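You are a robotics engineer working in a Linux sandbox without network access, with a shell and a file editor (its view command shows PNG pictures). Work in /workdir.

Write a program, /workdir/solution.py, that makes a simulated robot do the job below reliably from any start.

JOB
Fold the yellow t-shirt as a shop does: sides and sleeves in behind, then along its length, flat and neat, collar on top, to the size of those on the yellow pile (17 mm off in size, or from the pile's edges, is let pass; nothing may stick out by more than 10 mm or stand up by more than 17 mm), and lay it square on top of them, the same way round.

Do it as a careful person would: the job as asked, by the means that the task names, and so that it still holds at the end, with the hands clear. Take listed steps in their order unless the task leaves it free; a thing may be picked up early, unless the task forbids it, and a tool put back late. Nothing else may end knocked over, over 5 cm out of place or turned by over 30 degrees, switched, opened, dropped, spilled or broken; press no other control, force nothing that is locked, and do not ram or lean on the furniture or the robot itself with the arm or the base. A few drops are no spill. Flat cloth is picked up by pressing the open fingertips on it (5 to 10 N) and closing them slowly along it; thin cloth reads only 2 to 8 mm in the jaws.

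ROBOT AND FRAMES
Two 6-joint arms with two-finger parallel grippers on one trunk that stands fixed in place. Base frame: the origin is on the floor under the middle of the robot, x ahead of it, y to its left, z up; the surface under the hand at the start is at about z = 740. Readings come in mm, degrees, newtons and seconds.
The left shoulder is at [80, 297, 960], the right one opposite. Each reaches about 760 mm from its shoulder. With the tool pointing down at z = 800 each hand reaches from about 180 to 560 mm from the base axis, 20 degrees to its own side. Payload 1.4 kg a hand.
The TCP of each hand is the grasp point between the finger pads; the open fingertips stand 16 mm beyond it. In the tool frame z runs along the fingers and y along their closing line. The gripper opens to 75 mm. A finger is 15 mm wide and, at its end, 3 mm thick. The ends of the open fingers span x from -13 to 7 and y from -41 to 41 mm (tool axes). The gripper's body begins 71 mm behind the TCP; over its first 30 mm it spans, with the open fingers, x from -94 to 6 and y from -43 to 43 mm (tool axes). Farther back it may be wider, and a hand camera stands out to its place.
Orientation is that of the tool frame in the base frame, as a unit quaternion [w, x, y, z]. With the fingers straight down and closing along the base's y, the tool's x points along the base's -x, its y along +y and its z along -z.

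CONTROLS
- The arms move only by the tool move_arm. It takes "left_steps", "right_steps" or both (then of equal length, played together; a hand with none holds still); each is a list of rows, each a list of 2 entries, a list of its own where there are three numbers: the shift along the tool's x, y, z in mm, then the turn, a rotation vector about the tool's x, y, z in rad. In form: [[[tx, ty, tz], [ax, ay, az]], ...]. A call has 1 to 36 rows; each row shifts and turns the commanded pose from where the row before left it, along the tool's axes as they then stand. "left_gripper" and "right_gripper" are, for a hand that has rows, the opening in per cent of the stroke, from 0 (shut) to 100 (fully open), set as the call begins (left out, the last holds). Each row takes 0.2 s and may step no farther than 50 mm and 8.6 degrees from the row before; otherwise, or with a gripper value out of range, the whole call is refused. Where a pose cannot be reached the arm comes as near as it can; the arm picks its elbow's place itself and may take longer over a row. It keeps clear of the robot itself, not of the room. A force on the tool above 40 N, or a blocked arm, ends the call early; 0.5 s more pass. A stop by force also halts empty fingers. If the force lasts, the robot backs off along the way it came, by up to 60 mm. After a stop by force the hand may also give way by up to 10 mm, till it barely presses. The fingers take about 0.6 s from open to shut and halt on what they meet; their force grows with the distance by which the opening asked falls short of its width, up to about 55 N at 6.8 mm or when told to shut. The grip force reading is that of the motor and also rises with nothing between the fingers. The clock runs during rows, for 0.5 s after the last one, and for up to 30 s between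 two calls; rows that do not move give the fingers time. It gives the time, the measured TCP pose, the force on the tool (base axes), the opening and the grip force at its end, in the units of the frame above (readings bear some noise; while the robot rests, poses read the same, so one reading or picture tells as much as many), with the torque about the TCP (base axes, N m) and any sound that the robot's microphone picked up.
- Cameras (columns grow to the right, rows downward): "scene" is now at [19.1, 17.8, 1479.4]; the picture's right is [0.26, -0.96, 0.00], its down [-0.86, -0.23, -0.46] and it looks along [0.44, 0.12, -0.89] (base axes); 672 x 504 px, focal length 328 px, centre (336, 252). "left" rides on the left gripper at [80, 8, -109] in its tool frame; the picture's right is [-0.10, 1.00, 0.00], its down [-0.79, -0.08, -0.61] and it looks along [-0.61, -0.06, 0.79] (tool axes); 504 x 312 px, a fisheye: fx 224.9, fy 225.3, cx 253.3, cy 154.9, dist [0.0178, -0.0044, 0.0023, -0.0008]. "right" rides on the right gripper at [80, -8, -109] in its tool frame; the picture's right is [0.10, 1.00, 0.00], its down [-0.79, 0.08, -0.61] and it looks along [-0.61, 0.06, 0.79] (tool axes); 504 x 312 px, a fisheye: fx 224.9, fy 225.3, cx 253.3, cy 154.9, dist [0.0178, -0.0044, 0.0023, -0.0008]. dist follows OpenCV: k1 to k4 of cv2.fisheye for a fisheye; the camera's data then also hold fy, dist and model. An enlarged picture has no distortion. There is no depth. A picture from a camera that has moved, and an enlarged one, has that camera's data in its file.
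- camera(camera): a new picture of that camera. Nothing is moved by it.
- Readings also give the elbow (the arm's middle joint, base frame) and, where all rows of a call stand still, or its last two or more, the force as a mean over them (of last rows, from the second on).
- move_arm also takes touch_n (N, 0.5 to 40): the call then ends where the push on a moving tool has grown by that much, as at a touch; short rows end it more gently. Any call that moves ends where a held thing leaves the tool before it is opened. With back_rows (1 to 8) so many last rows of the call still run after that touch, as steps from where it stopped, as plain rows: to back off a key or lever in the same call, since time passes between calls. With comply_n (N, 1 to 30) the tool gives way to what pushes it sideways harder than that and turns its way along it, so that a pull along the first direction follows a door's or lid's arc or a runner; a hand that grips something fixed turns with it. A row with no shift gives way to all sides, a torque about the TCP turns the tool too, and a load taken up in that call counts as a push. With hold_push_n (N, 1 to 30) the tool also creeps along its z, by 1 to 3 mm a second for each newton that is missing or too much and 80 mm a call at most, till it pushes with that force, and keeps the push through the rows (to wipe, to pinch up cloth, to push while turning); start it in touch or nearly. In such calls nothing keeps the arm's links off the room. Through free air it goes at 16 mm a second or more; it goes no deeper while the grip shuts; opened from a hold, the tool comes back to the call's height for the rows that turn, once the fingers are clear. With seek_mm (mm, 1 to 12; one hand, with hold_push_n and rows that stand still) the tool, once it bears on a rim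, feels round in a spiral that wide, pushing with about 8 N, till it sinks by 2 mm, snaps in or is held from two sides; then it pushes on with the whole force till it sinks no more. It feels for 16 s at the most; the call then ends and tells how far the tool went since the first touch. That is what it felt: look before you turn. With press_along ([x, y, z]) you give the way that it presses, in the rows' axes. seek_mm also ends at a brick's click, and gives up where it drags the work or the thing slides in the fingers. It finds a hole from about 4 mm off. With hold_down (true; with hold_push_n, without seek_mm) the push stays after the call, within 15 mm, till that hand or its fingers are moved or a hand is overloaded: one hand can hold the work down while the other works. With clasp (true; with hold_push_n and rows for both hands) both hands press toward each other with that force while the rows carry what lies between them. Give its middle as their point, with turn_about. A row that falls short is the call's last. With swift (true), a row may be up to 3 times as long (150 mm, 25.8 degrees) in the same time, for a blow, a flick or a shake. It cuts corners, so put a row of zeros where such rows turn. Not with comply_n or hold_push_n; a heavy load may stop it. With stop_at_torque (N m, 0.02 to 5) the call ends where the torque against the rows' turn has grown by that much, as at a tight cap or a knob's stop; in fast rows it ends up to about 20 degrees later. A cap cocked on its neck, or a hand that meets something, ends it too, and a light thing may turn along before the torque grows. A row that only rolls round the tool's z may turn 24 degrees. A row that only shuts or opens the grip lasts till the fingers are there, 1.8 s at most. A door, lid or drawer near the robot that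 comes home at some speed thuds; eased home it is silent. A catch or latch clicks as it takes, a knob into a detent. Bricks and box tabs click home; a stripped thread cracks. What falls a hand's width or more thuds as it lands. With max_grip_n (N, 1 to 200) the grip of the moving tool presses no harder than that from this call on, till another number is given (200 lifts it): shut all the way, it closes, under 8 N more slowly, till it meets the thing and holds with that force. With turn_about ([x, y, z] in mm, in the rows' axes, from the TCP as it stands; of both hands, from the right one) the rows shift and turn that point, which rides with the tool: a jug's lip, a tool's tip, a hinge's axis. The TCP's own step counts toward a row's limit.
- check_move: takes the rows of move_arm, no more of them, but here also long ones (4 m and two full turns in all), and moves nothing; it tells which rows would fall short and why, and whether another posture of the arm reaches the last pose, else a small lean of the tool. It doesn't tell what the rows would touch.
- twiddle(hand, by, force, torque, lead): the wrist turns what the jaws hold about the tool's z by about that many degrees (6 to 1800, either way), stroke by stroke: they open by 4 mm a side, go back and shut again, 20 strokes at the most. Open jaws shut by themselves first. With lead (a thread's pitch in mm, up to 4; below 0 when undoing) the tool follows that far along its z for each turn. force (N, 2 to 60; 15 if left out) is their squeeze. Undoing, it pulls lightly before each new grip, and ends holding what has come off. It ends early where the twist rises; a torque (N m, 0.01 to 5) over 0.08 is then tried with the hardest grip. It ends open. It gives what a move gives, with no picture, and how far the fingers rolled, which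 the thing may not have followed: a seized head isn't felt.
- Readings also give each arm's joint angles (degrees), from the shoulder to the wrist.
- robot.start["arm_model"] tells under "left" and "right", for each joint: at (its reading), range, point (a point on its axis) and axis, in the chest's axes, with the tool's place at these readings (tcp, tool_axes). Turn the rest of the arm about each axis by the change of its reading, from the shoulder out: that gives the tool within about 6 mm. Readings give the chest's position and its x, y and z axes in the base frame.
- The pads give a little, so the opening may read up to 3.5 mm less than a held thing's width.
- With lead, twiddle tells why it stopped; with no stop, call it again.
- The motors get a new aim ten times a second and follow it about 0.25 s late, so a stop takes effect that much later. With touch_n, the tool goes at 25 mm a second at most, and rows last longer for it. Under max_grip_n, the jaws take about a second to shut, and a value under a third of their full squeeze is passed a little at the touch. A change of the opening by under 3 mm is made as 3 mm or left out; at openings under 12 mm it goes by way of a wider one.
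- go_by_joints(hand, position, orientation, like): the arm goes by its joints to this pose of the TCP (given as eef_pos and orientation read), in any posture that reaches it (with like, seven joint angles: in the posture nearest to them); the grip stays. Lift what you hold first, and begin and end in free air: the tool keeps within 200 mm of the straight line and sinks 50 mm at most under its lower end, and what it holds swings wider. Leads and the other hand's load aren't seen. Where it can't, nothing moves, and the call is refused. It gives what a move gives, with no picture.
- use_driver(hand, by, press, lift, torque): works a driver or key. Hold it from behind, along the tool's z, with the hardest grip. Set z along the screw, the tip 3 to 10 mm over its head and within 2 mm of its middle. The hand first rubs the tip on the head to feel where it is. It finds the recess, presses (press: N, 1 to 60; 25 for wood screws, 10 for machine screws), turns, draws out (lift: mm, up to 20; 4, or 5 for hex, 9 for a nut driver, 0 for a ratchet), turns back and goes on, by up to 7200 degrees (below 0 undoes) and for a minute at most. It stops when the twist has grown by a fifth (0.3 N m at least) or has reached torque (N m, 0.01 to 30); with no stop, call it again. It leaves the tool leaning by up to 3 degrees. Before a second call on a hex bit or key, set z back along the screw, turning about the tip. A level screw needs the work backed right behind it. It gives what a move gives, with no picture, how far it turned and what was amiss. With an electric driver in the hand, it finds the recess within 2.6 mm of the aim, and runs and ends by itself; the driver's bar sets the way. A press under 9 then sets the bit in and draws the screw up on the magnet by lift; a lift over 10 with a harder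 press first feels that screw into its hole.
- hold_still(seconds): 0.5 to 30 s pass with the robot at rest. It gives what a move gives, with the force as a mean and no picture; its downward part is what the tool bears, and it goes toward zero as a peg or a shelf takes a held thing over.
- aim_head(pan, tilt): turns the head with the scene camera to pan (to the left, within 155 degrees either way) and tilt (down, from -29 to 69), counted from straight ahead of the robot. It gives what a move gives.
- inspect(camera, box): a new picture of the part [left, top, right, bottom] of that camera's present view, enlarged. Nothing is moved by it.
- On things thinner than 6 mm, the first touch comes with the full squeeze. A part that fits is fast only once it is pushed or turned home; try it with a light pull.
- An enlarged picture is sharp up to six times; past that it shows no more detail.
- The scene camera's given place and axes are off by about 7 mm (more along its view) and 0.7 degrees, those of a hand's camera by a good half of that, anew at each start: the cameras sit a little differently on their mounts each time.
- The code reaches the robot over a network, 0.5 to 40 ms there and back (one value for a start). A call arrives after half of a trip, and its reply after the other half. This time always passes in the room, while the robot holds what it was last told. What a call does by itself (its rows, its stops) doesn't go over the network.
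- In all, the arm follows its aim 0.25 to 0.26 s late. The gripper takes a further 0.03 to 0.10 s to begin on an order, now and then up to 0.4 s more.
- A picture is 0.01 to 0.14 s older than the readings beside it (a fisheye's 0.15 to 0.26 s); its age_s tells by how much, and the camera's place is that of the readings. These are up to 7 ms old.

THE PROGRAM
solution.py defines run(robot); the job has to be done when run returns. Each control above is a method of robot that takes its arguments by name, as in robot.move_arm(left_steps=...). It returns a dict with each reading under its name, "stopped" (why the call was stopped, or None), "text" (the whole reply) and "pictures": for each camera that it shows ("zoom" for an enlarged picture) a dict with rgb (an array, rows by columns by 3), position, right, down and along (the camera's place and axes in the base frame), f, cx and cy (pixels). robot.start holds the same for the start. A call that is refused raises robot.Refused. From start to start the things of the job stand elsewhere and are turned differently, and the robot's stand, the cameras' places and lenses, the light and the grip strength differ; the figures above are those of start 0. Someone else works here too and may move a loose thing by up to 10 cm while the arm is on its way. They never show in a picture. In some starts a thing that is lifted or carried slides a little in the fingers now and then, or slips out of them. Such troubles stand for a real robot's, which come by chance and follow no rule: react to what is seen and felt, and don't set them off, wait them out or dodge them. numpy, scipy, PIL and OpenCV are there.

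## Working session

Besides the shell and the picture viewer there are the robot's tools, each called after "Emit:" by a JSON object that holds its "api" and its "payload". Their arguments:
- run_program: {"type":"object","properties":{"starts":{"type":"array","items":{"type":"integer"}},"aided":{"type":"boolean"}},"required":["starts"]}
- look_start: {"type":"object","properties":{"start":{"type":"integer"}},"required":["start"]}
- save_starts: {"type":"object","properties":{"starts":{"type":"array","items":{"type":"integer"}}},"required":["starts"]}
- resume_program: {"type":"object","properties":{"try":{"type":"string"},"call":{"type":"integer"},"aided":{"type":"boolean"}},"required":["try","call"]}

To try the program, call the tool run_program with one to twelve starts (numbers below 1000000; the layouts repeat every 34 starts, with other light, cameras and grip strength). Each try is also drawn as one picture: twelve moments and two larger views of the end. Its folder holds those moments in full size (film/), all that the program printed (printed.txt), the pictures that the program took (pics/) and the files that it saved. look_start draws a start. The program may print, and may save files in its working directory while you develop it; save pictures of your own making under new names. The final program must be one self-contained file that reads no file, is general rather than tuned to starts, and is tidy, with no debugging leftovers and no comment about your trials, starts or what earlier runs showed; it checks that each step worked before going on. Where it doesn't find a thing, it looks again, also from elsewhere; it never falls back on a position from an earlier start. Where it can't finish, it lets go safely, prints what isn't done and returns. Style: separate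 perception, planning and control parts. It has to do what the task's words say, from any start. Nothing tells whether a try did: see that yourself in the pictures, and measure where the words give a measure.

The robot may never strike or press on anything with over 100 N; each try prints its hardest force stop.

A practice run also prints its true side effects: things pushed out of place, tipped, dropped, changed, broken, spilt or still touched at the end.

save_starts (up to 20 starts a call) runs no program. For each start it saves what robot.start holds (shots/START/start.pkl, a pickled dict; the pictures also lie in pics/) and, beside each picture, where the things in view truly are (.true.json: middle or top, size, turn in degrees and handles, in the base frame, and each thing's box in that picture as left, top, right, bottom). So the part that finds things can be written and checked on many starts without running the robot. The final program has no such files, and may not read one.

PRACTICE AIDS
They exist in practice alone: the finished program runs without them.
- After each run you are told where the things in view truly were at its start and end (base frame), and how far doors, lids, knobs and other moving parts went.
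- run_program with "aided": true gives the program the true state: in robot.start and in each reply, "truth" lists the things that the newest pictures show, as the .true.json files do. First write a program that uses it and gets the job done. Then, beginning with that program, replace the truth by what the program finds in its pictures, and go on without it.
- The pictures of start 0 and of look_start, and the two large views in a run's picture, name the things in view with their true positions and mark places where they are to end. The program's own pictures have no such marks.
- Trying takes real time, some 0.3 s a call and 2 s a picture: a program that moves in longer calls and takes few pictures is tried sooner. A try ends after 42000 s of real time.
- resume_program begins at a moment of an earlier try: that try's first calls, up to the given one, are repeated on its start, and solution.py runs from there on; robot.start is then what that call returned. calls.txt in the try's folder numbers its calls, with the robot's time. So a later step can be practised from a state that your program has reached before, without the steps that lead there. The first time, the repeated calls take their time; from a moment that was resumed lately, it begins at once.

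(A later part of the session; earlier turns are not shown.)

```bash
cd /workdir/dev; cat p19.py; cat fake.py; cat t39.py; cat tops.py; cat pk.py
```

```text
def run(robot):
    J = Job(robot); m = J.m
    view = J.look(); F, share = find_flat_shirt(view)
    Q, share = find_pile(view, F.at(*OUTLINE.T)); note(f"START {F.origin} {F.angle:.1f} pile {Q.at(108, 0)} {Q.angle:.1f}")
    J.free = view.grid.fill(rect(Q, -20, 235, 112)) == 0
    def shape_of(F, outline, name):
        view = J.look(rect(F, -60, 500, 300)); mask = view.blob(rect(F, 0, 400)) & J.free
        s = Shape(view.contour(mask), F, outline)
        note(f"{name}: shift {F.local(s.frame.origin)} {s.frame.angle - F.angle:.1f} share {s.share:.2f} strain {s.strain:.1f}")
        keep(name, view, s.frame, [s.at(*along_outline(outline, 10).T)])
        return s, mask, view.grid.distance(mask)
    def measure(F, length, z, name):
        view = J.look(rect(F, -60, length + 60, 200), z); mask = view.blob(rect(F, 0, length - 30)) & J.free
        S = square_up(view, mask, F, length)
        (ul, vl), (ur, vr) = side_edge(view, mask, S, 1, (10, length - 35)), side_edge(view, mask, S, -1, (10, length - 35))
        ev, eu = end_edge(view, mask, S, 1, (-85, 85)); end = np.percentile(eu, 95); k = len(vl) // 9
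        note(f"{name}: at {S.origin} {S.angle:.1f} shift {F.local(S.origin)} {S.angle - F.angle:.1f} left {vl[::k]} right {vr[::k]} end {end:.0f} {eu[::17]}")
        keep(name, view, S, [rect(S, 0, length)], z=z, u=(-40, length + 30), v=(-150, 150))
        return S, end, {"left": (ul, vl), "right": (ur, vr), "end": (ev, eu)}, mask, view.grid.distance(mask)
    path = [(362, 380), (362, 352), (300, 320), (215, 240), (45, 42)]
    lift, high3, top, tilt = 6, 55, 100, 24
    s, mask, field = shape_of(F, OUTLINE, "0")
    T = centred((np.clip(F.at(216, 0)[0], 470, 490), 165), -84, 432)
    J.turn(s, T, field, rect(Q, -6, 223), lift)
    s, mask, field = shape_of(T, OUTLINE, "1")
    hem, shoulder = 96, 99
    F = centred((530, 70), -135, 432)
    J.flip(s, Frame(F.at(0, -27), F.angle), hem, shoulder, field, path)
    s, mask, field = shape_of(F, half_outline(hem, shoulder), "2")
    J.fold_over(s, mask, (184, 188), field, 50)
    S, end, edges, mask, field = measure(s.frame, 430, 746, "3")
    S = Frame(S.origin, wrap(S.angle))
    corners = {}
    for h, name in (("left", "right"), ("right", "left")):
        v = np.median(edges[name][1][-35:-5]) + {'left': 18, 'right': -17}[h]; corners[h] = (float(np.interp(v, *edges["end"])), float(v))
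    K = J.fold_length(S, end, corners, mask, field, high3, 238, VAR % 2 == 1)
    K, end, edges, mask, field = measure(K, 225, 754, "5")
    Q, share = find_pile(View([J.zoom(rect(Q, -120, 350, 220))]), rect(K, 0, 225, 100)); note(f"PILE {Q.at(108, 0)} {Q.angle:.1f} share {share:.2f}")
    cost, at, S = plan_approach(K, centred(Q.at(110, 0), Q.angle, end), m.chains["right"].points[0][:2]); note(f"PLAN cost {cost:.1f} at {at} {S and (S.at(112, 0), round(S.angle))}")
    if S is not None:
        J.stage(K, S, edges, field)
        K, end, edges, mask, field = measure(S, 225, 754, "7")
    mark = Print(J.view.cameras[-1], K, 768)
    length = end
    T = J.drag(K, at, length, edges, Q, mask, field, top, tilt, mark)
    view = J.look(rect(Q, -100, 330, 200), 790)
    J.truth_error()
    P, score = mark.find(view.cameras[-1], T, 810)
    note(f"  PRINT end {T.local(P.at(length / 2, 0)) - (length / 2, 0)} {P.angle - T.angle:.1f} score {score:.2f}")
    keep("6", view, Q, [rect(Q, -6, 223)], z=795, u=(-60, 280), v=(-150, 150))
    J.survey(T, 62, "6"); m.travel(PARK)
    state(m, "end")
"""dry run: perfect arms, still pictures"""
import sys,os,pickle,json,numpy as np
os.makedirs('/tmp/fake_start'+sys.argv[1],exist_ok=True); os.chdir('/tmp/fake_start'+sys.argv[1]); open('log.txt','w')
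exec(open('/workdir/solution.py').read())
s=int(sys.argv[1])%34
class R:
    class Refused(Exception): pass
    def __init__(self):
        self.start=pickle.load(open(f'/workdir/shots/{s}/start.pkl','rb')); self.r=dict(self.start); self.r['stopped']=None
        self.r['truth']=json.load(open(f'/workdir/shots/{s}/pics/000_scene.true.json'))['things']
        self.C={h:Chain(self.start,h) for h in HANDS}; self.q={h:self.C[h].zero.copy() for h in HANDS}; self.cmd={h:(self.C[h].tcp,self.C[h].tool) for h in HANDS}
    def aim_head(self,**k): return self.r
    def hold_still(self,**k): return self.r
    def camera(self,camera): return self.r
    def inspect(self,camera,box): return dict(self.r,pictures={'zoom':self.r['pictures']['scene']})
    def move_arm(self,**k):
        self.n=getattr(self,"n",0)+1
        for h in HANDS:
            if h+'_steps' not in k: continue
            assert len(k[h+'_steps'])<=36
            for sh,tu in k[h+'_steps']:
                assert np.linalg.norm(sh)<=50 and np.linalg.norm(tu)<=.15
                p,T=self.cmd[h]; self.cmd[h]=p,T=p+T@sh,T@Rot.from_rotvec(tu).as_matrix()
                for _ in range(4):
                    a,A,pts,ax=self.C[h].forward(self.q[h]); Jm=np.vstack([cross(ax,a-pts).T,ax.T*100])
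                    self.q[h]=self.q[h]+np.linalg.solve(Jm.T@Jm+np.eye(6),Jm.T@np.r_[p-a,100*Rot.from_matrix(T@A.T).as_rotvec()])
            a,A,_,_=self.C[h].forward(self.q[h]); d=np.degrees(self.q[h])
            self.r[h+'_joint angles']=[d[0],d[1],0,*d[2:]]; self.r[h+'_eef_pos']=a; x=Rot.from_matrix(A).as_quat(); self.r[h+'_orientation']=[x[3],*x[:3]]
            if h+'_gripper' in k: self.r[h+'_opening']=max(k[h+'_gripper']*.75,2.5)
            n=len(k[h+'_steps'])
        self.r['t']+=n*.2+.5
        return dict(self.r)
FRICTION=FRICTION*0
Arm.learn_place=lambda *a,**k:True; Arm.learn_fingers=lambda *a,**k:None

_n=[0]; _S=Shape
class Shape:
    share=1.;strain=0.
    def __init__(self,edge,frame,outline): self.frame=frame
    def at(self,u,v): return self.frame.at(u,v)
def side_edge(view,mask,frame,side,r): u=np.arange(*r,dtype=float); return u,np.full(len(u),90.*side)
def square_up(view,mask,frame,length): _n[0]=length; return frame
def end_edge(view,mask,frame,end,r): v=np.arange(*r,dtype=float); return v,np.full(len(v),float(_n[0]) if end>0 else 0.)
def fit_box(view,mask,frame): return frame,229,189
View.blob=lambda self,near,z=None: self.grid.fill(near)>0
_r=R(); _t=_r.r['truth']; _Q=[centred(_t[1]['centre'][:2],_t[1]['yaw']+90,229) if len(_t)>1 else centred((409,-442),-17,229)]
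find_pile=lambda view,other:(_Q[0],1.0)
Job.press=lambda self,goals,*a,**k: self.m.glide([goals])
follow_edges=lambda view,mask,model,guess,*a:(guess,1.0)
class Print:
    def __init__(self,*a): pass
    def find(self,camera,guess,z): return guess,1.0
os.environ["FAKE"]="1"
run(_r); print('t',_r.r['t'])
import sys,re,glob,numpy as np
np.set_printoptions(precision=0,suppress=True,linewidth=200)
run=sys.argv[1]
def R(a): a=np.radians(a); return np.array([[np.cos(a),-np.sin(a)],[np.sin(a),np.cos(a)]])
for d in sorted(glob.glob(f'/workdir/runs/{run}_start*'),key=lambda p:int(p.split('start')[-1].split('_')[0])):
    L=open(d+'/log.txt').read(); print('==',d[-8:])
    slabs=re.findall(r'SLAB \[(-?\d+), (-?\d+), 77\d\] (-?[\d.]+)',L)
    q=re.search(r'PILE \[ *(\S+) +(\S+) *\] (\S+)',L); qs=np.array(q.groups(),float)
    p0=np.array(slabs[0],float) if slabs else np.array([532,-420,-20.]); pe=np.array(slabs[-1],float) if slabs else p0
    print('  pile',p0,'seen',(qs[:2]-p0[:2])@R(p0[2]),round(qs[2]-p0[2],1),'moved',pe-p0)
    tail=L[L.index('\n5:')-400:]; tag=None;last=None
    for line in tail.split('\n'):
        m=re.match(r'\[(\w+)\]',line)
        if m: tag=m.group(1)
        m=re.match(r' +r tip=\[([^]]*)\]',line)
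        if m: tip=np.array(m.group(1).split(),float)
        m=re.search(r'TRUTH top (\d+) .* corners (\[\[.*\]\])',line)
        if m:
            c=np.array(eval(m.group(2)),float); last=(m.group(1),c)
            if tag in('a','b','c','d','e','f'):
                l=(c[:,:2]-p0[:2])@R(p0[2]); o=np.argsort(np.arctan2(*(l-l.mean(0)).T[::-1])); l=l[o]
                print(f'  {tag} top {m.group(1)} tip {(tip[:2]-p0[:2])@R(p0[2])} {tip[2]:.0f}',' '.join(str(x) for x in l),c[o,2])
        m=re.match(r'([57]): at \[([^]]*)\] (\S+) shift (.*?\] \S+) .* end (\d+)',line)
        if m:
            c=last[1]; l=(c[:,:2]-np.array(m.group(2).split(),float))@R(float(m.group(3))); o=np.argsort(np.arctan2(*(l-l.mean(0)).T[::-1]))
            print(f'  {m.group(1)} top {last[0]} shift {m.group(4)} end {m.group(5)}',' '.join(str(x) for x in l[o]))
        if re.search('drag at|stage at|STOP|SHORT|TRAIL|hard',line): print('   ',line.strip()[:130])
import sys,glob,os,numpy as np,cv2
from viz import sheet
from PIL import Image
# tops.py RUN names(comma) width [starts]
runs=sorted(glob.glob(f'/workdir/runs/{sys.argv[1]}_start*'),key=lambda p:int(p.split('start')[-1].split('_')[0]))
if len(sys.argv)>4: runs=[r for r in runs if r.split('start')[-1] in sys.argv[4].split(',')]
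names=sys.argv[2].split(','); w=int(sys.argv[3]); ims=[]
runs=[r for r in runs if any(os.path.exists(f'{r}/top_{n}.png') for n in names)]
for r in runs:
    for n in names:
        f=f'{r}/top_{n}.png'
        i=np.array(Image.open(f).convert('RGB')) if os.path.exists(f) else np.zeros((560,560,3),np.uint8)
        i=cv2.resize(i,(w,int(w*i.shape[0]/i.shape[1])),interpolation=cv2.INTER_AREA); cv2.putText(i,r.split('start')[-1]+':'+n,(3,14),0,.5,(255,255,255),2); cv2.putText(i,r.split('start')[-1]+':'+n,(3,14),0,.5,(0,0,0),1); ims.append(i)
cols=max(1,1700//w//len(names))*len(names)
sheet(ims,'/tmp/a.png',cols)
import sys,glob,json,numpy as np,cv2
from viz import sheet
from PIL import Image
# pk.py RUN starts indices(of hand close-ups) width cols
ims=[];w=int(sys.argv[4])
for s in sys.argv[2].split(','):
    fs=[f for f in sorted(glob.glob(f'/workdir/runs/{sys.argv[1]}_start{s}/pics/*zoom.png')) if json.load(open(f[:-4]+'.json'))['position'][2]<1300]
    for k in sys.argv[3].split(','):
        if int(k)>=len(fs): ims.append(np.zeros((w*3//4,w,3),np.uint8)); continue
        i=np.array(Image.open(fs[int(k)]).convert('RGB')); i=cv2.resize(i,(w,w*i.shape[0]//i.shape[1]),interpolation=cv2.INTER_AREA)
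        cv2.putText(i,f'{s}:{k}',(3,14),0,.5,(255,255,255),2); cv2.putText(i,f'{s}:{k}',(3,14),0,.5,(0,0,0),1); ims.append(i)
sheet(ims,'/tmp/a.png',int(sys.argv[5]))
```

```bash
cd /workdir/dev; python3 tops.py 026 5,d,6 280; python3 t39.py 026 | cut -c1-190
```

```text
== start462
  pile [ 526. -349.  -16.] seen [-8.  3.] -0.6 moved [ 1. -2. -1.]
  5 top 784 shift [11.5  5.3] -0.8 end 234 [ 20. -99.] [233. -82.] [215.  78.] [13. 89.]
    stage at 124 got 127 span 134 turn -38 to [254.3 -24.7] -16.6
  7 top 783 shift [-1.   5.5] 0.6 end 230 [ 27. -99.] [228. -88.] [220.  80.] [17. 90.]
    drag at 158 grip [155.4 -61.1] span 332 turn -1 slip [-3.2 -2.  -1.3 -0.8 -0.4] end -2.0 T [ 410.8 -311.2] -16.6 clamp [-0.8 10.4]
  b top 878 tip [-34.   3.] 835 [-115.  -50.] [ 34. -19.] [ 11. 138.] [-190.  108.] [790. 832. 753. 760.]
  d top 837 tip [ 21. -53.] 791 [-85. -93.] [ 90. -63.] [ 53. 117.] [-143.   84.] [785. 786. 791. 794.]
  e top 837 tip [ 15. -77.] 792 [-99. -98.] [ 86. -96.] [72. 88.] [-130.   83.] [785. 788. 794. 801.]
  f top 839 tip [ 15. -81.] 795 [-99. -99.] [  77. -107.] [78. 79.] [-124.   84.] [785. 786. 793. 802.]
  f top 830 tip [ 15. -81.] 795 [-99. -99.] [  80. -104.] [78. 82.] [-124.   84.] [784. 785. 792. 802.]
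== start508
  pile [ 452. -307.  -12.] seen [-14.  -9.] 0.5 moved [ 13. -35.  -6.]
  5 top 779 shift [24.  12.1] -1.6 end 229 [ 26. -92.] [249. -82.] [224.  86.] [18. 86.]
    stage at 95 got 93 span 182 turn -36 to [220.1 -58.4] -11.5
  7 top 783 shift [-1.   3.6] 0.3 end 229 [ 25. -79.] [237. -81.] [219.  94.] [13. 92.]
    drag at 144 grip [142.8 -58.5] span 259 turn -0 slip [-1.1 -1.3 -1.5 -1.6 -1.7] end -2.0 T [ 326.4 -290.2] -11.5 clamp [-0.9 10. ]
  b top 877 tip [-40.   4.] 836 [-116.  -39.] [ 52. -27.] [ 28. 134.] [-174.  114.] [792. 842. 759. 758.]
  d top 834 tip [  3. -61.] 794 [-98. -84.] [ 95. -83.] [61. 98.] [-130.   87.] [792. 791. 791. 800.]
  e top 832 tip [  6. -72.] 793 [-96. -87.] [  98. -100.] [74. 85.] [-118.   85.] [792. 791. 790. 800.]
  f top 834 tip [ 12. -90.] 795 [-92. -96.] [  99. -128.] [95. 60.] [-97.  78.] [793. 795. 788. 799.]
  f top 829 tip [ 12. -90.] 795 [-92. -95.] [ 103. -126.] [99. 57.] [-99.  80.] [792. 789. 792. 797.]
== start534
  pile [ 535. -418.  -25.] seen [-11.  -7.] 0.2 moved [ 0. -2.  1.]
  5 top 779 shift [15.  -6.2] 4.2 end 238 [ 20. -89.] [248. -73.] [230.  82.] [21. 93.]
    stage at 157 got 159 span 168 turn -50 to [304.1 -65.2] -24.8
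  7 top 782 shift [ -7. -10.] 4.7 end 234 [ 17. -78.] [236. -72.] [227.  95.] [ 18. 105.]
    drag at 158 grip [151.7 -67.1] span 339 turn -5 slip [ 21.1   6.7  -3.1  -9.8 -13.9] end -2.0 T [ 417.9 -371.1] -24.8 clamp [-0.9 
  b top 867 tip [-21.   4.] 838 [-112.  -44.] [54. -8.] [ 33. 144.] [-177.  120.] [787. 825. 750. 757.]
  d top 827 tip [ 22. -66.] 799 [-101.  -90.] [ 92. -64.] [ 69. 110.] [-131.   93.] [794. 783. 792. 791.]
  e top 822 tip [  8. -86.] 792 [-116.  -93.] [ 90. -91.] [81. 83.] [-123.   93.] [791. 784. 795. 794.]
  f top 828 tip [ 16. -89.] 798 [-108.  -99.] [ 94. -94.] [83. 81.] [-118.   86.] [795. 784. 793. 798.]
  f top 822 tip [ 16. -89.] 798 [-110. -100.] [ 93. -95.] [84. 81.] [-119.   87.] [793. 783. 793. 797.]
== start551
  pile [ 309. -401.  -27.] seen [-15. -14.] -0.2 moved [-1.  0.  0.]
  5 top 783 shift [44.   0.1] 1.3 end 252 [ 26. -87.] [272. -69.] [229.  80.] [21. 93.]
    stage at 150 got 159 span 455 turn -55 to [ 508.4 -291. ] -27.2
  7 top 785 shift [-7.  12.8] 1.6 end 252 [ 23. -73.] [267. -62.] [249.  79.] [ 22. 106.]
    drag at 50 grip [ 33.4 -64.6] span 342 turn -2 slip [15.2  6.1  0.2 -3.7 -6.1] end 2.0 T [ 178.5 -350. ] -27.2 clamp [-1.2 10.6]
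  b top 873 tip [-33. -33.] 839 [-41. -37.] [163. -55.] [178.  92.] [-54. 119.] [856. 745. 742. 794.]
  d top 831 tip [-101.  -77.] 797 [-102.  -88.] [127. -87.] [119.  77.] [-108.   84.] [816. 761. 785. 804.]
  e top 831 tip [-111.  -76.] 797 [-112.  -88.] [120. -95.] [114.  72.] [-112.   85.] [816. 764. 786. 802.]
    SHORT ['right'] row 1 (row 1: the arm would meet the robot's body; short by 5.0 mm and 1.0 degrees)
    STOP stopped in row 3 (right hand): the force on the tool changed by as much as was asked; the commanded pose now lies on the row'
    hard goal miss 23 gap 534 r [ 173. -409.  798.] q [-48.  18. 130.  46.  74. -20.]
  f top 829 tip [-114.  -69.] 796 [-122.  -68.] [ 109. -104.] [128.  43.] [-113.   88.] [812. 768. 775. 803.]
  f top 824 tip [-114.  -69.] 796 [-124.  -83.] [ 110. -103.] [128.  43.] [-113.   88.] [810. 768. 776. 803.]
== start590
  pile [ 366. -348.  -20.] seen [-13.   3.] -0.4 moved [0. 0. 0.]
  5 top 785 shift [14.   3.8] 0.7 end 229 [ 12. -99.] [233. -79.] [211.  92.] [12. 89.]
    stage at 135 got 128 span 311 turn 0 to [ 519.4 -240.6] 19.3
    hard goal miss 18 gap 518 r [ 659. -250.  756.] q [  1.  75.  35.  44.  74. -14.]
    hard goal miss 30 gap 519 r [ 674. -295.  836.] q [ -3.  66.  35.  46.  74. -17.]
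  7 top 786 shift [15.  16.8] -4.9 end 227 [  22. -103.] [231. -93.] [215.  93.] [15. 85.]
    drag at 50 grip [ 37.  -65.7] span 333 turn -35 slip [-13.6 -14.8 -15.9 -16.8 -17.3] end 2.0 T [ 250.6 -302.2] -20.4 clamp [-0.9 1
  b top 873 tip [ -0. -26.] 837 [-19. -42.] [155. -40.] [153. 135.] [-44. 111.] [858. 759. 762. 792.]
  d top 835 tip [-78. -60.] 798 [-94. -73.] [106. -98.] [110.  90.] [-93.  93.] [811. 773. 802. 794.]
  e top 831 tip [-93. -63.] 795 [-108.  -75.] [  95. -106.] [101.  82.] [-101.   91.] [808. 779. 804. 793.]
  f top 833 tip [-88. -57.] 797 [-110.  -66.] [  95. -106.] [101.  83.] [-101.   91.] [809. 779. 802. 793.]
  f top 818 tip [-88. -57.] 797 [-110.  -88.] [  95. -106.] [101.  83.] [-101.   91.] [790. 776. 802. 792.]
== start637
  pile [ 354. -352.  -14.] seen [11.  8.] 0.1 moved [0. 0. 0.]
  5 top 777 shift [12.  12.4] -1.2 end 230 [ -7. -93.] [208. -90.] [198.  89.] [ -1. 102.]
    stage at 129 got 131 span 336 turn -2 to [ 517.6 -227.9] 25.8
    hard goal miss 18 gap 518 r [ 665. -232.  756.] q [  2.  74.  36.  46.  74. -19.]
    hard goal miss 31 gap 519 r [ 686. -275.  836.] q [ -1.  66.  36.  47.  75. -22.]
  7 top 777 shift [ 4.  13.3] -3.0 end 229 [ -5. -93.] [202. -96.] [198.  90.] [ -1. 101.]
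    drag at 50 grip [ 41.5 -77.4] span 324 turn -37 slip [-38.  -26.2 -18.  -12.5  -8.8] end 2.0 T [ 257.  -319.4] -13.9 clamp [-1.6 1
  b top 865 tip [ 18. -16.] 838 [-24. -47.] [142. -53.] [159. 132.] [-39. 127.] [845. 769. 759. 765.]
  d top 826 tip [-49. -66.] 799 [-90. -95.] [108. -95.] [108.  89.] [-92.  97.] [807. 785. 805. 799.]
  e top 823 tip [-66. -67.] 796 [-106.  -95.] [  95. -106.] [93. 87.] [-98.  95.] [804. 789. 782. 798.]
  f top 824 tip [-63. -65.] 798 [-103.  -96.] [  95. -106.] [100.  79.] [-99.  95.] [807. 787. 807. 799.]
  f top 819 tip [-63. -65.] 798 [-108.  -94.] [  95. -106.] [101.  80.] [-98.  95.] [799. 787. 806. 798.]
== start651
  pile [ 370. -526.  -18.] seen [-6.  2.] 0.3 moved [ -1. -29. -14.]
  5 top 782 shift [1.  7.8] -3.4 end 222 [  5. -96.] [206. -84.] [199.  85.] [ 6. 87.]
    stage at 132 got 125 span 509 turn -20 to [ 525.8 -404. ] 0.9
    hard goal miss 22 gap 527 r [ 653. -507.  836.] q [-24.  67.  35.  45.  72. -20.]
  7 top 781 shift [ 6.  21.6] -0.5 end 218 [ 10. -97.] [204. -93.] [204.  87.] [10. 87.]
    drag at 50 grip [ 43.4 -79.9] span 311 turn -18 slip [-11.2  -9.5  -8.3  -7.6  -7. ] end 2.0 T [ 263.5 -489.4] -17.7 clamp [ 0.2 2
  b top 818 tip [ -0. -30.] 797 [-11. -47.] [147. -45.] [159. 142.] [-26. 120.] [802. 752. 776. 778.]
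  d top 826 tip [-42. -67.] 784 [-53. -79.] [123. -81.] [121. 118.] [-61.  96.] [784. 771. 764. 791.]
  e top 832 tip [-54. -75.] 785 [-67. -82.] [109. -97.] [114. 117.] [-64.  92.] [792. 772. 756. 791.]
  f top 834 tip [-82. -83.] 785 [-92. -91.] [  81. -114.] [105. 106.] [-82.  81.] [791. 767. 782. 791.]
  f top 835 tip [-82. -83.] 785 [-114. -111.] [  99. -140.] [129.  21.] [-47.  50.] [780. 789. 792. 796.]
== start696
  pile [ 478. -476.   14.] seen [-20.  20.] 0.4 moved [0. 0. 0.]
  5 top 786 shift [18.   3.7] -0.5 end 231 [  19. -110.] [247. -83.] [206.  70.] [17. 82.]
    stage at 98 got 93 span 310 turn 29 to [ 530.  -285.2] 54.1
    hard goal miss 21 gap 517 r [ 633. -245.  756.] q [  3.  73.  36.  51.  77. -47.]
    hard goal miss 40 gap 516 r [ 672. -273.  836.] q [  1.  66.  36.  48.  80. -47.]
  7 top 786 shift [ 9.9 21.3] -3.4 end 222 [  11. -118.] [ 225. -112.] [204.  55.] [15. 74.]
    hard goal miss 18 gap 520 r [ 614. -278.  745.] q [ -6.  75.  36.  53.  60. -38.]
    hard goal miss 28 gap 520 r [ 614. -278.  740.] q [ -6.  75.  36.  53.  62. -35.]
    hard goal miss 33 gap 520 r [ 616. -283.  739.] q [ -6.  75.  36.  52.  63. -34.]
    drag at 50 grip [ 36.2 -71. ] span 328 turn -36 slip [-20.3 -18.3 -17.1 -16.4 -15.9] end 2.0 T [ 347.7 -488.5] 14.4 clamp [-13.2  
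  b top 867 tip [-9. -8.] 835 [-27. -37.] [147. -50.] [147. 122.] [-43. 118.] [838. 754. 773. 774.]
  d top 829 tip [-83. -50.] 794 [-94. -76.] [112. -88.] [99. 84.] [-98.  98.] [815. 783. 803. 796.]
  e top 826 tip [-89. -51.] 794 [-103.  -77.] [107. -94.] [96. 80.] [-100.   97.] [812. 786. 804. 795.]
  f top 830 tip [-96. -46.] 798 [-108.  -74.] [ 98. -99.] [93. 76.] [-102.   99.] [816. 787. 803. 793.]
  f top 823 tip [-96. -46.] 798 [-111.  -88.] [  95. -101.] [93. 76.] [-103.  100.] [798. 785. 802. 793.]
== start731
  pile [ 371. -486.   28.] seen [-15. -15.] 0.1 moved [0. 0. 0.]
  5 top 786 shift [13.   7.2] -0.9 end 235 [ 15. -92.] [237. -67.] [212. 100.] [ 19. 106.]
    stage at 105 got 108 span 249 turn 8 to [ 402.5 -255.5] 28.1
  7 top 783 shift [ 9.  10.8] -1.6 end 234 [ 27. -92.] [236. -69.] [211. 104.] [ 16. 105.]
    drag at 50 grip [ 43.1 -65.2] span 353 turn 2 slip [-21.   -7.3   1.7   7.6  11.1] end 2.0 T [ 263.7 -560.2] 28.1 clamp [-0.5 11.7
  b top 871 tip [-30. -14.] 838 [-44. -11.] [156.  -8.] [146. 149.] [-55. 139.] [856. 766. 766. 759.]
  d top 826 tip [-76. -78.] 794 [-89. -76.] [119. -57.] [ 95. 116.] [-109.  100.] [810. 783. 809. 793.]
  e top 824 tip [-95. -79.] 793 [-109.  -73.] [101. -75.] [91. 99.] [-111.  102.] [807. 784. 814. 792.]
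  f top 829 tip [-100.  -91.] 799 [-116.  -84.] [ 94. -85.] [83. 87.] [-120.   90.] [813. 784. 815. 794.]
  f top 821 tip [-100.  -91.] 799 [-116. -104.] [ 92. -86.] [82. 87.] [-121.   89.] [795. 784. 815. 792.]
== start751
  pile [ 370. -378.    6.] seen [-6.  1.] -0.3 moved [0. 0. 0.]
  5 top 777 shift [20.   9.4] -0.1 end 230 [ 19. -94.] [228. -79.] [214.  82.] [ 7. 89.]
    stage at 123 got 128 span 265 turn 1 to [ 474.2 -188.5] 25.8
  7 top 779 shift [10.   1.5] 4.2 end 228 [ 15. -87.] [225. -90.] [218.  81.] [13. 95.]
    drag at 50 grip [ 39.4 -66.2] span 337 turn -24 slip [-16.6 -13.  -10.7  -9.2  -8.2] end 2.0 T [ 252.  -389.1] 5.7 clamp [-1.1 10.
  b top 871 tip [  5. -24.] 834 [ -6. -44.] [144. -98.] [202.  70.] [  9. 110.] [843. 755. 751. 786.]
  d top 825 tip [-69. -64.] 793 [-86. -74.] [ 107. -119.] [140.  57.] [-63.  89.] [796. 769. 790. 790.]
  e top 829 tip [-78. -65.] 798 [-94. -84.] [  98. -123.] [125.  56.] [-78.  81.] [800. 775. 791. 789.]
  f top 827 tip [-88. -50.] 797 [-103.  -74.] [  73. -127.] [121.  50.] [-77.  89.] [799. 777. 794. 795.]
  f top 830 tip [-88. -50.] 797 [-103.  -84.] [  72. -124.] [121.  50.] [-80.  88.] [795. 767. 792. 788.]
== start804
  pile [ 328. -383.    3.] seen [-4.  2.] -1.2 moved [0. 0. 0.]
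  5 top 790 shift [22.  -3.6] 2.0 end 216 [  4. -93.] [208. -74.] [210.  89.] [ 2. 99.]
    stage at 149 got 148 span 252 turn -25 to [ 477.3 -173.2] 1.8
  7 top 784 shift [6.  2.3] 3.3 end 221 [ 15. -97.] [208. -80.] [213.  84.] [ 4. 96.]
    drag at 50 grip [ 38.1 -65.1] span 347 turn -3 slip [-2.4 -1.3 -0.6 -0.1  0.2] end 2.0 T [ 215.2 -385. ] 1.8 clamp [-1.4 10. ]
  b top 867 tip [-3. -8.] 836 [-18. -25.] [133. -53.] [175. 112.] [-17. 146.] [847. 763. 751. 787.]
  d top 826 tip [-69. -58.] 794 [-82. -75.] [111. -91.] [126.  81.] [-77. 106.] [803. 785. 792. 803.]
  e top 826 tip [-89. -63.] 796 [-101.  -82.] [  89. -108.] [113.  67.] [-89.  99.] [805. 787. 796. 801.]
  f top 828 tip [-88. -66.] 798 [-99. -88.] [  85. -110.] [108.  66.] [-95.  93.] [808. 785. 795. 801.]
  f top 825 tip [-88. -66.] 798 [-99. -98.] [  85. -110.] [108.  67.] [-95.  93.] [797. 782. 794. 801.]
== start844
  pile [ 313. -513.    6.] seen [-9.  2.] 0.4 moved [-4. -7.  1.]
  5 top 777 shift [20.   8.3] -0.2 end 235 [ 11. -85.] [234. -89.] [212.  88.] [10. 94.]
    stage at 123 got 120 span 363 turn -21 to [ 431.3 -292.7] 6.4
  7 top 783 shift [2.  5.5] 2.3 end 229 [ 14. -84.] [227. -95.] [215.  88.] [11. 95.]
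    drag at 50 grip [ 38.1 -60.1] span 340 turn -2 slip [ 1.4  0.5 -0.1 -0.5 -0.8] end 2.0 T [ 192.3 -524. ] 6.4 clamp [-0.9 11. ]
  b top 873 tip [-8. -5.] 836 [-30. -28.] [126. -54.] [156. 125.] [-45. 125.] [845. 759. 750. 759.]
  d top 829 tip [-71. -56.] 793 [-92. -78.] [117. -87.] [108.  92.] [-95.  99.] [800. 776. 801. 791.]
  e top 832 tip [-90. -71.] 796 [-111.  -94.] [  99. -106.] [89. 76.] [-114.   83.] [804. 783. 805. 794.]
  f top 831 tip [-94. -67.] 795 [-114.  -91.] [  95. -110.] [88. 74.] [-115.   83.] [802. 784. 804. 792.]
  f top 818 tip [-94. -67.] 795 [-120.  -91.] [  95. -110.] [89. 75.] [-115.   84.] [790. 781. 803. 792.]
```

View /tmp/a.png

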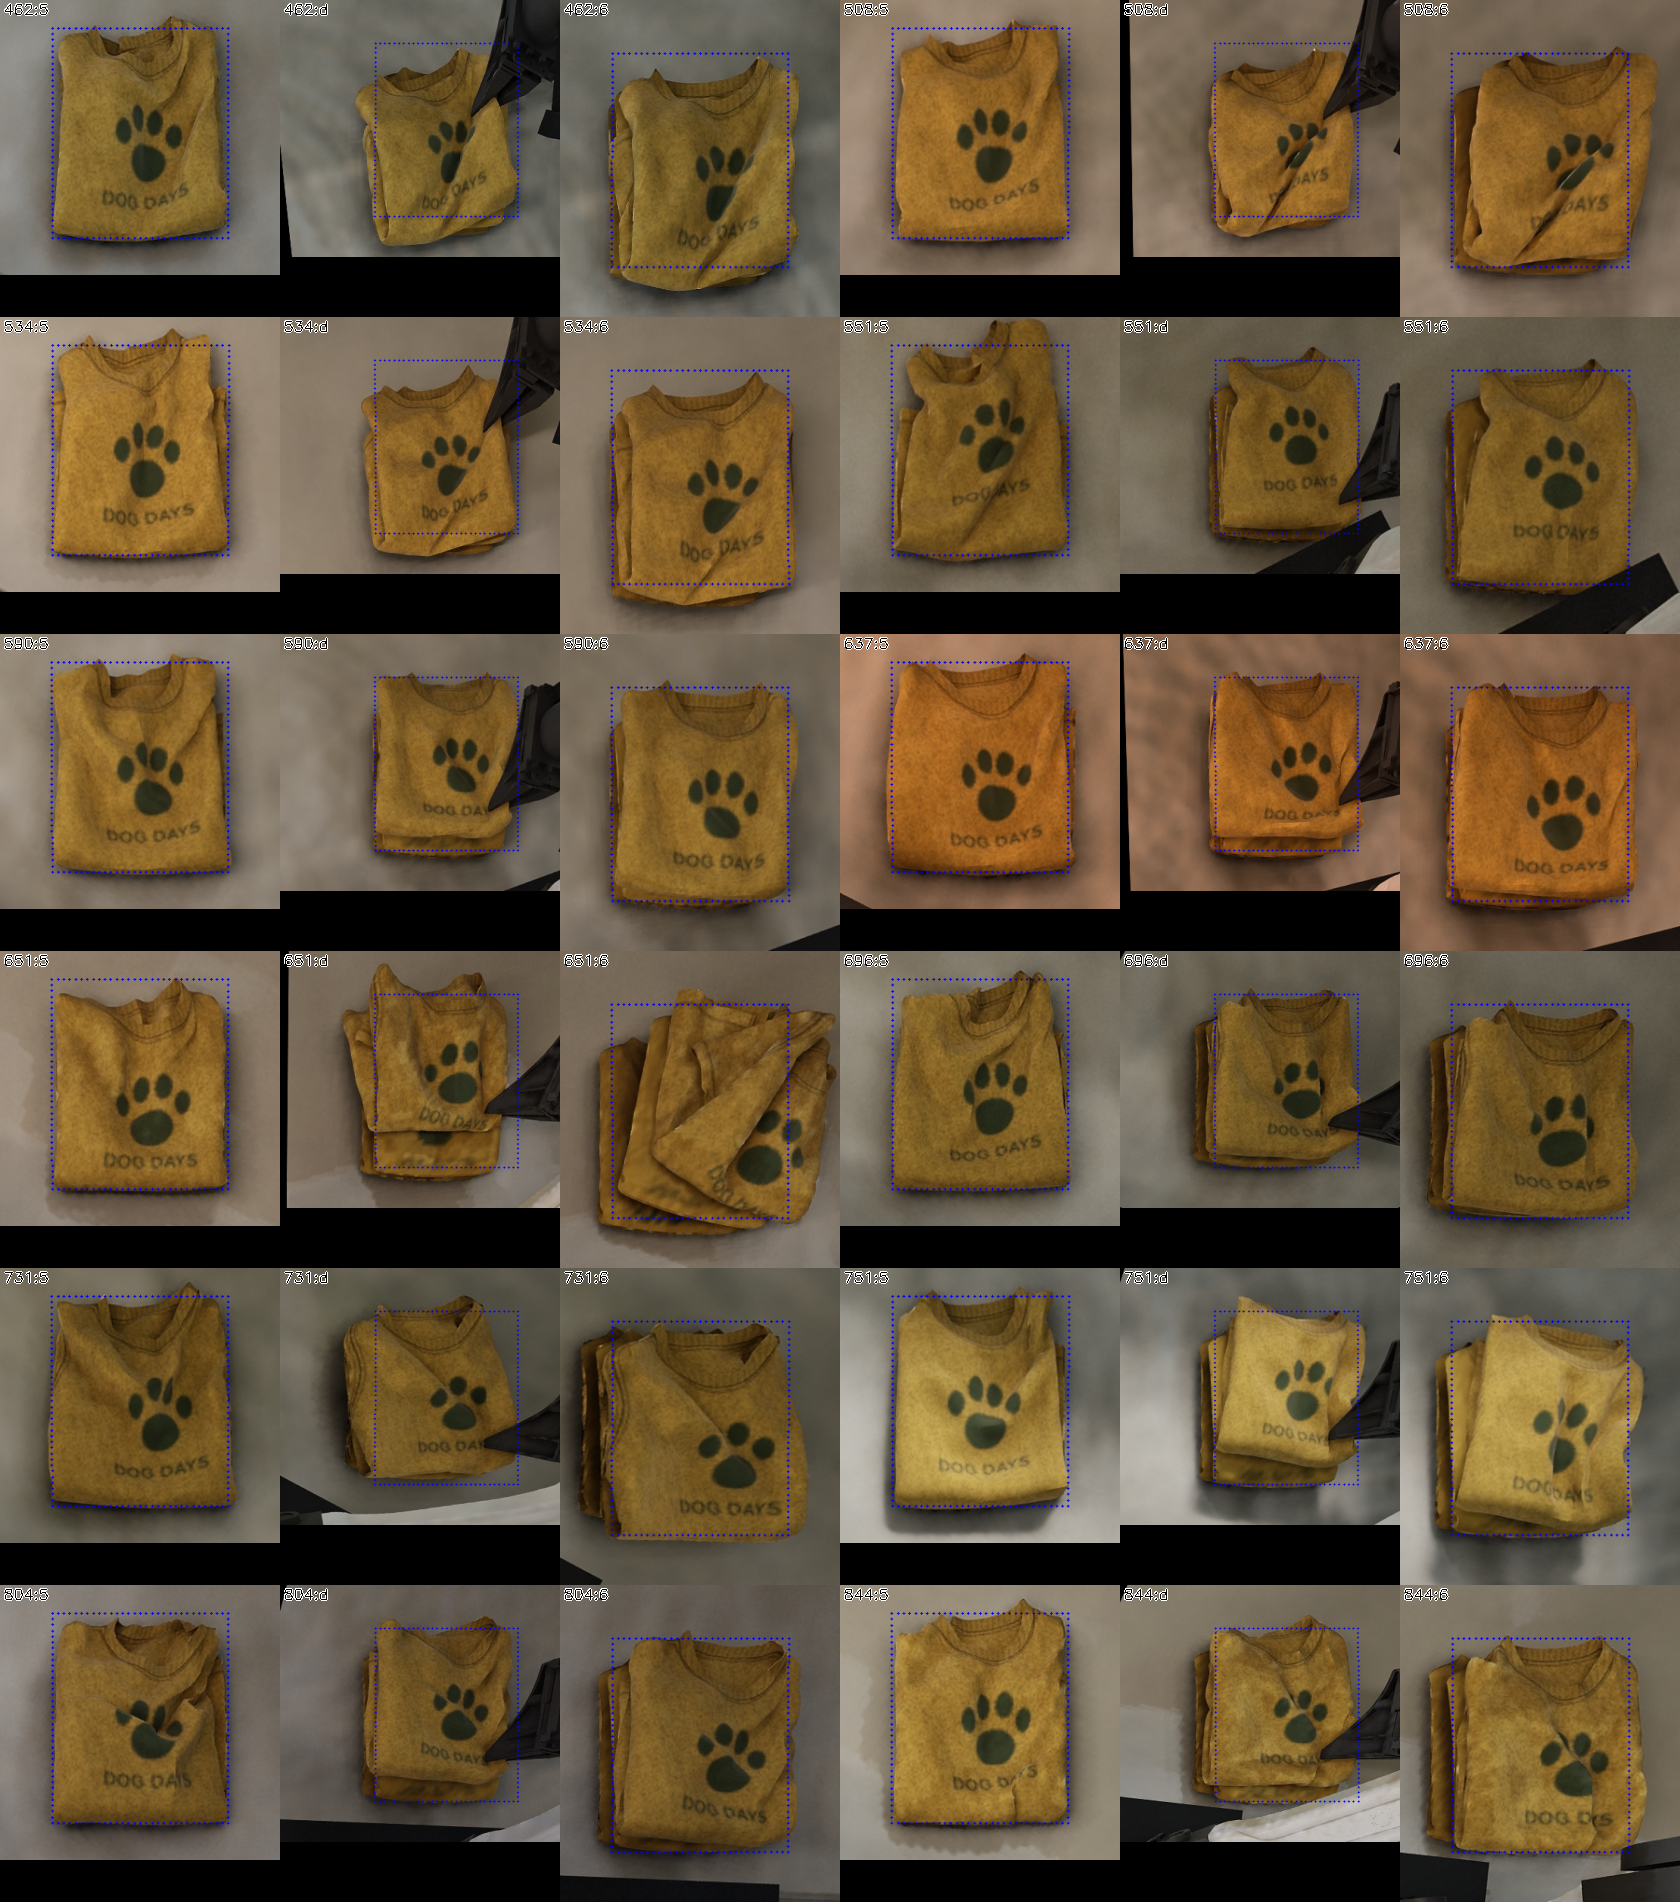

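```bash
cd /workdir/runs/026_start651; ls; ls pics | head -80 | tr '\n' ' '; echo; cut -c1-260 calls.txt | sed -n 1,200p | head -120
```

```text
calls.txt
film
film.png
log.txt
pics
printed.txt
shots.pkl
solution.py
survey_6.pkl
survey_6.pkl.h
top_0.png
top_1.png
top_2.png
top_3.png
top_5.png
top_6.png
top_7.png
top_b.png
top_d.png
top_e.png
top_f.png
top_l.png
top_p.png
top_t.png
000_left.json 000_left.png 000_right.json 000_right.png 000_scene.json 000_scene.png 005_scene.json 005_scene.png 007_zoom.json 007_zoom.png 012_left.json 012_left.png 013_right.json 013_right.png 030_zoom.json 030_zoom.png 035_left.json 035_left.png 036_right.json 036_right.png 057_zoom.json 057_zoom.png 062_left.json 062_left.png 063_right.json 063_right.png 080_zoom.json 080_zoom.png 090_zoom.json 090_zoom.png 094_left.json 094_left.png 099_zoom.json 099_zoom.png 101_zoom.json 101_zoom.png 108_right.json 108_right.png 112_zoom.json 112_zoom.png 114_zoom.json 114_zoom.png 121_zoom.json 121_zoom.png 123_zoom.json 123_zoom.png 127_zoom.json 127_zoom.png 130_zoom.json 130_zoom.png 138_zoom.json 138_zoom.png 139_zoom.json 139_zoom.png 144_right.json 144_right.png 148_zoom.json 148_zoom.png 150_zoom.json 150_zoom.png 158_zoom.json 158_zoom.png 162_right.json 162_right.png 166_zoom.json 166_zoom.png 168_zoom.json 168_zoom.png 170_right.json 170_right.png 173_zoom.json 173_zoom.png 174_right.json 174_right.png 176_zoom.json 176_zoom.png 177_right.json 177_right.png 179_zoom.json 179_zoom.png 
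1 1.1 s aim_head
2 3.5 s move_arm
3 5.9 s move_arm
4 5.9 s camera
5 7.5 s move_arm
6 7.5 s inspect
7 10.7 s move_arm
8 13.0 s move_arm
9 15.6 s move_arm
10 15.6 s camera
11 15.6 s camera
12 17.0 s move_arm
13 18.2 s move_arm
14 18.9 s move_arm
15 19.6 s move_arm
16 20.4 s move_arm
17 22.3 s move_arm
18 25.6 s move_arm
19 28.8 s move_arm
20 29.7 s move_arm
21 31.2 s move_arm
22 34.2 s move_arm
23 37.1 s move_arm
24 37.2 s inspect
25 39.8 s move_arm
26 42.4 s move_arm
27 44.9 s move_arm
28 44.9 s camera
29 44.9 s camera
30 46.1 s move_arm
31 47.2 s move_arm
32 48.0 s move_arm
33 48.7 s move_arm
34 49.5 s move_arm
35 51.2 s move_arm
36 54.2 s move_arm
37 57.2 s move_arm
38 60.4 s move_arm
39 63.6 s move_arm
40 64.5 s move_arm
41 65.8 s move_arm
42 68.2 s move_arm
43 70.6 s move_arm
44 73.1 s move_arm
45 73.1 s inspect
46 76.4 s move_arm
47 79.3 s move_arm
48 82.5 s move_arm
49 82.5 s camera
50 82.5 s camera
51 83.8 s move_arm
52 84.9 s move_arm
53 85.7 s move_arm
54 86.5 s move_arm
55 87.2 s move_arm
56 89.1 s move_arm
57 90.9 s move_arm
58 92.4 s move_arm
59 93.4 s move_arm
60 94.6 s move_arm
61 95.4 s move_arm
62 96.2 s move_arm
63 98.1 s move_arm
64 98.1 s inspect
65 100.5 s move_arm
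66 102.6 s move_arm
67 103.8 s move_arm
68 105.0 s move_arm
69 107.4 s move_arm
70 109.8 s move_arm
71 112.3 s move_arm
72 112.3 s inspect
73 115.3 s move_arm
74 118.2 s move_arm
75 118.2 s camera
76 119.4 s move_arm
77 120.6 s move_arm
78 121.3 s move_arm
79 122.2 s move_arm
80 122.2 s inspect
81 124.2 s move_arm
82 124.2 s inspect
83 125.7 s move_arm
84 128.5 s move_arm
85 131.4 s move_arm
86 134.4 s move_arm
87 134.4 s camera
88 135.5 s move_arm
89 136.7 s move_arm
90 137.4 s move_arm
91 137.4 s inspect
92 139.3 s move_arm
93 139.4 s inspect
94 140.3 s move_arm
95 141.8 s move_arm
96 142.8 s move_arm
97 143.9 s move_arm
98 144.6 s move_arm
99 144.7 s inspect
100 147.2 s move_arm
101 147.2 s inspect
102 149.6 s move_arm
103 152.1 s move_arm
104 152.2 s inspect
105 154.8 s move_arm
106 157.3 s move_arm
107 157.3 s inspect
108 159.1 s move_arm
109 160.4 s move_arm
110 162.8 s move_arm
111 165.4 s move_arm
112 167.9 s move_arm
113 167.9 s inspect
114 168.2 s inspect
115 171.4 s move_arm
116 174.1 s move_arm
117 176.8 s move_arm
118 176.8 s camera
119 178.0 s move_arm
120 179.3 s move_arm
```

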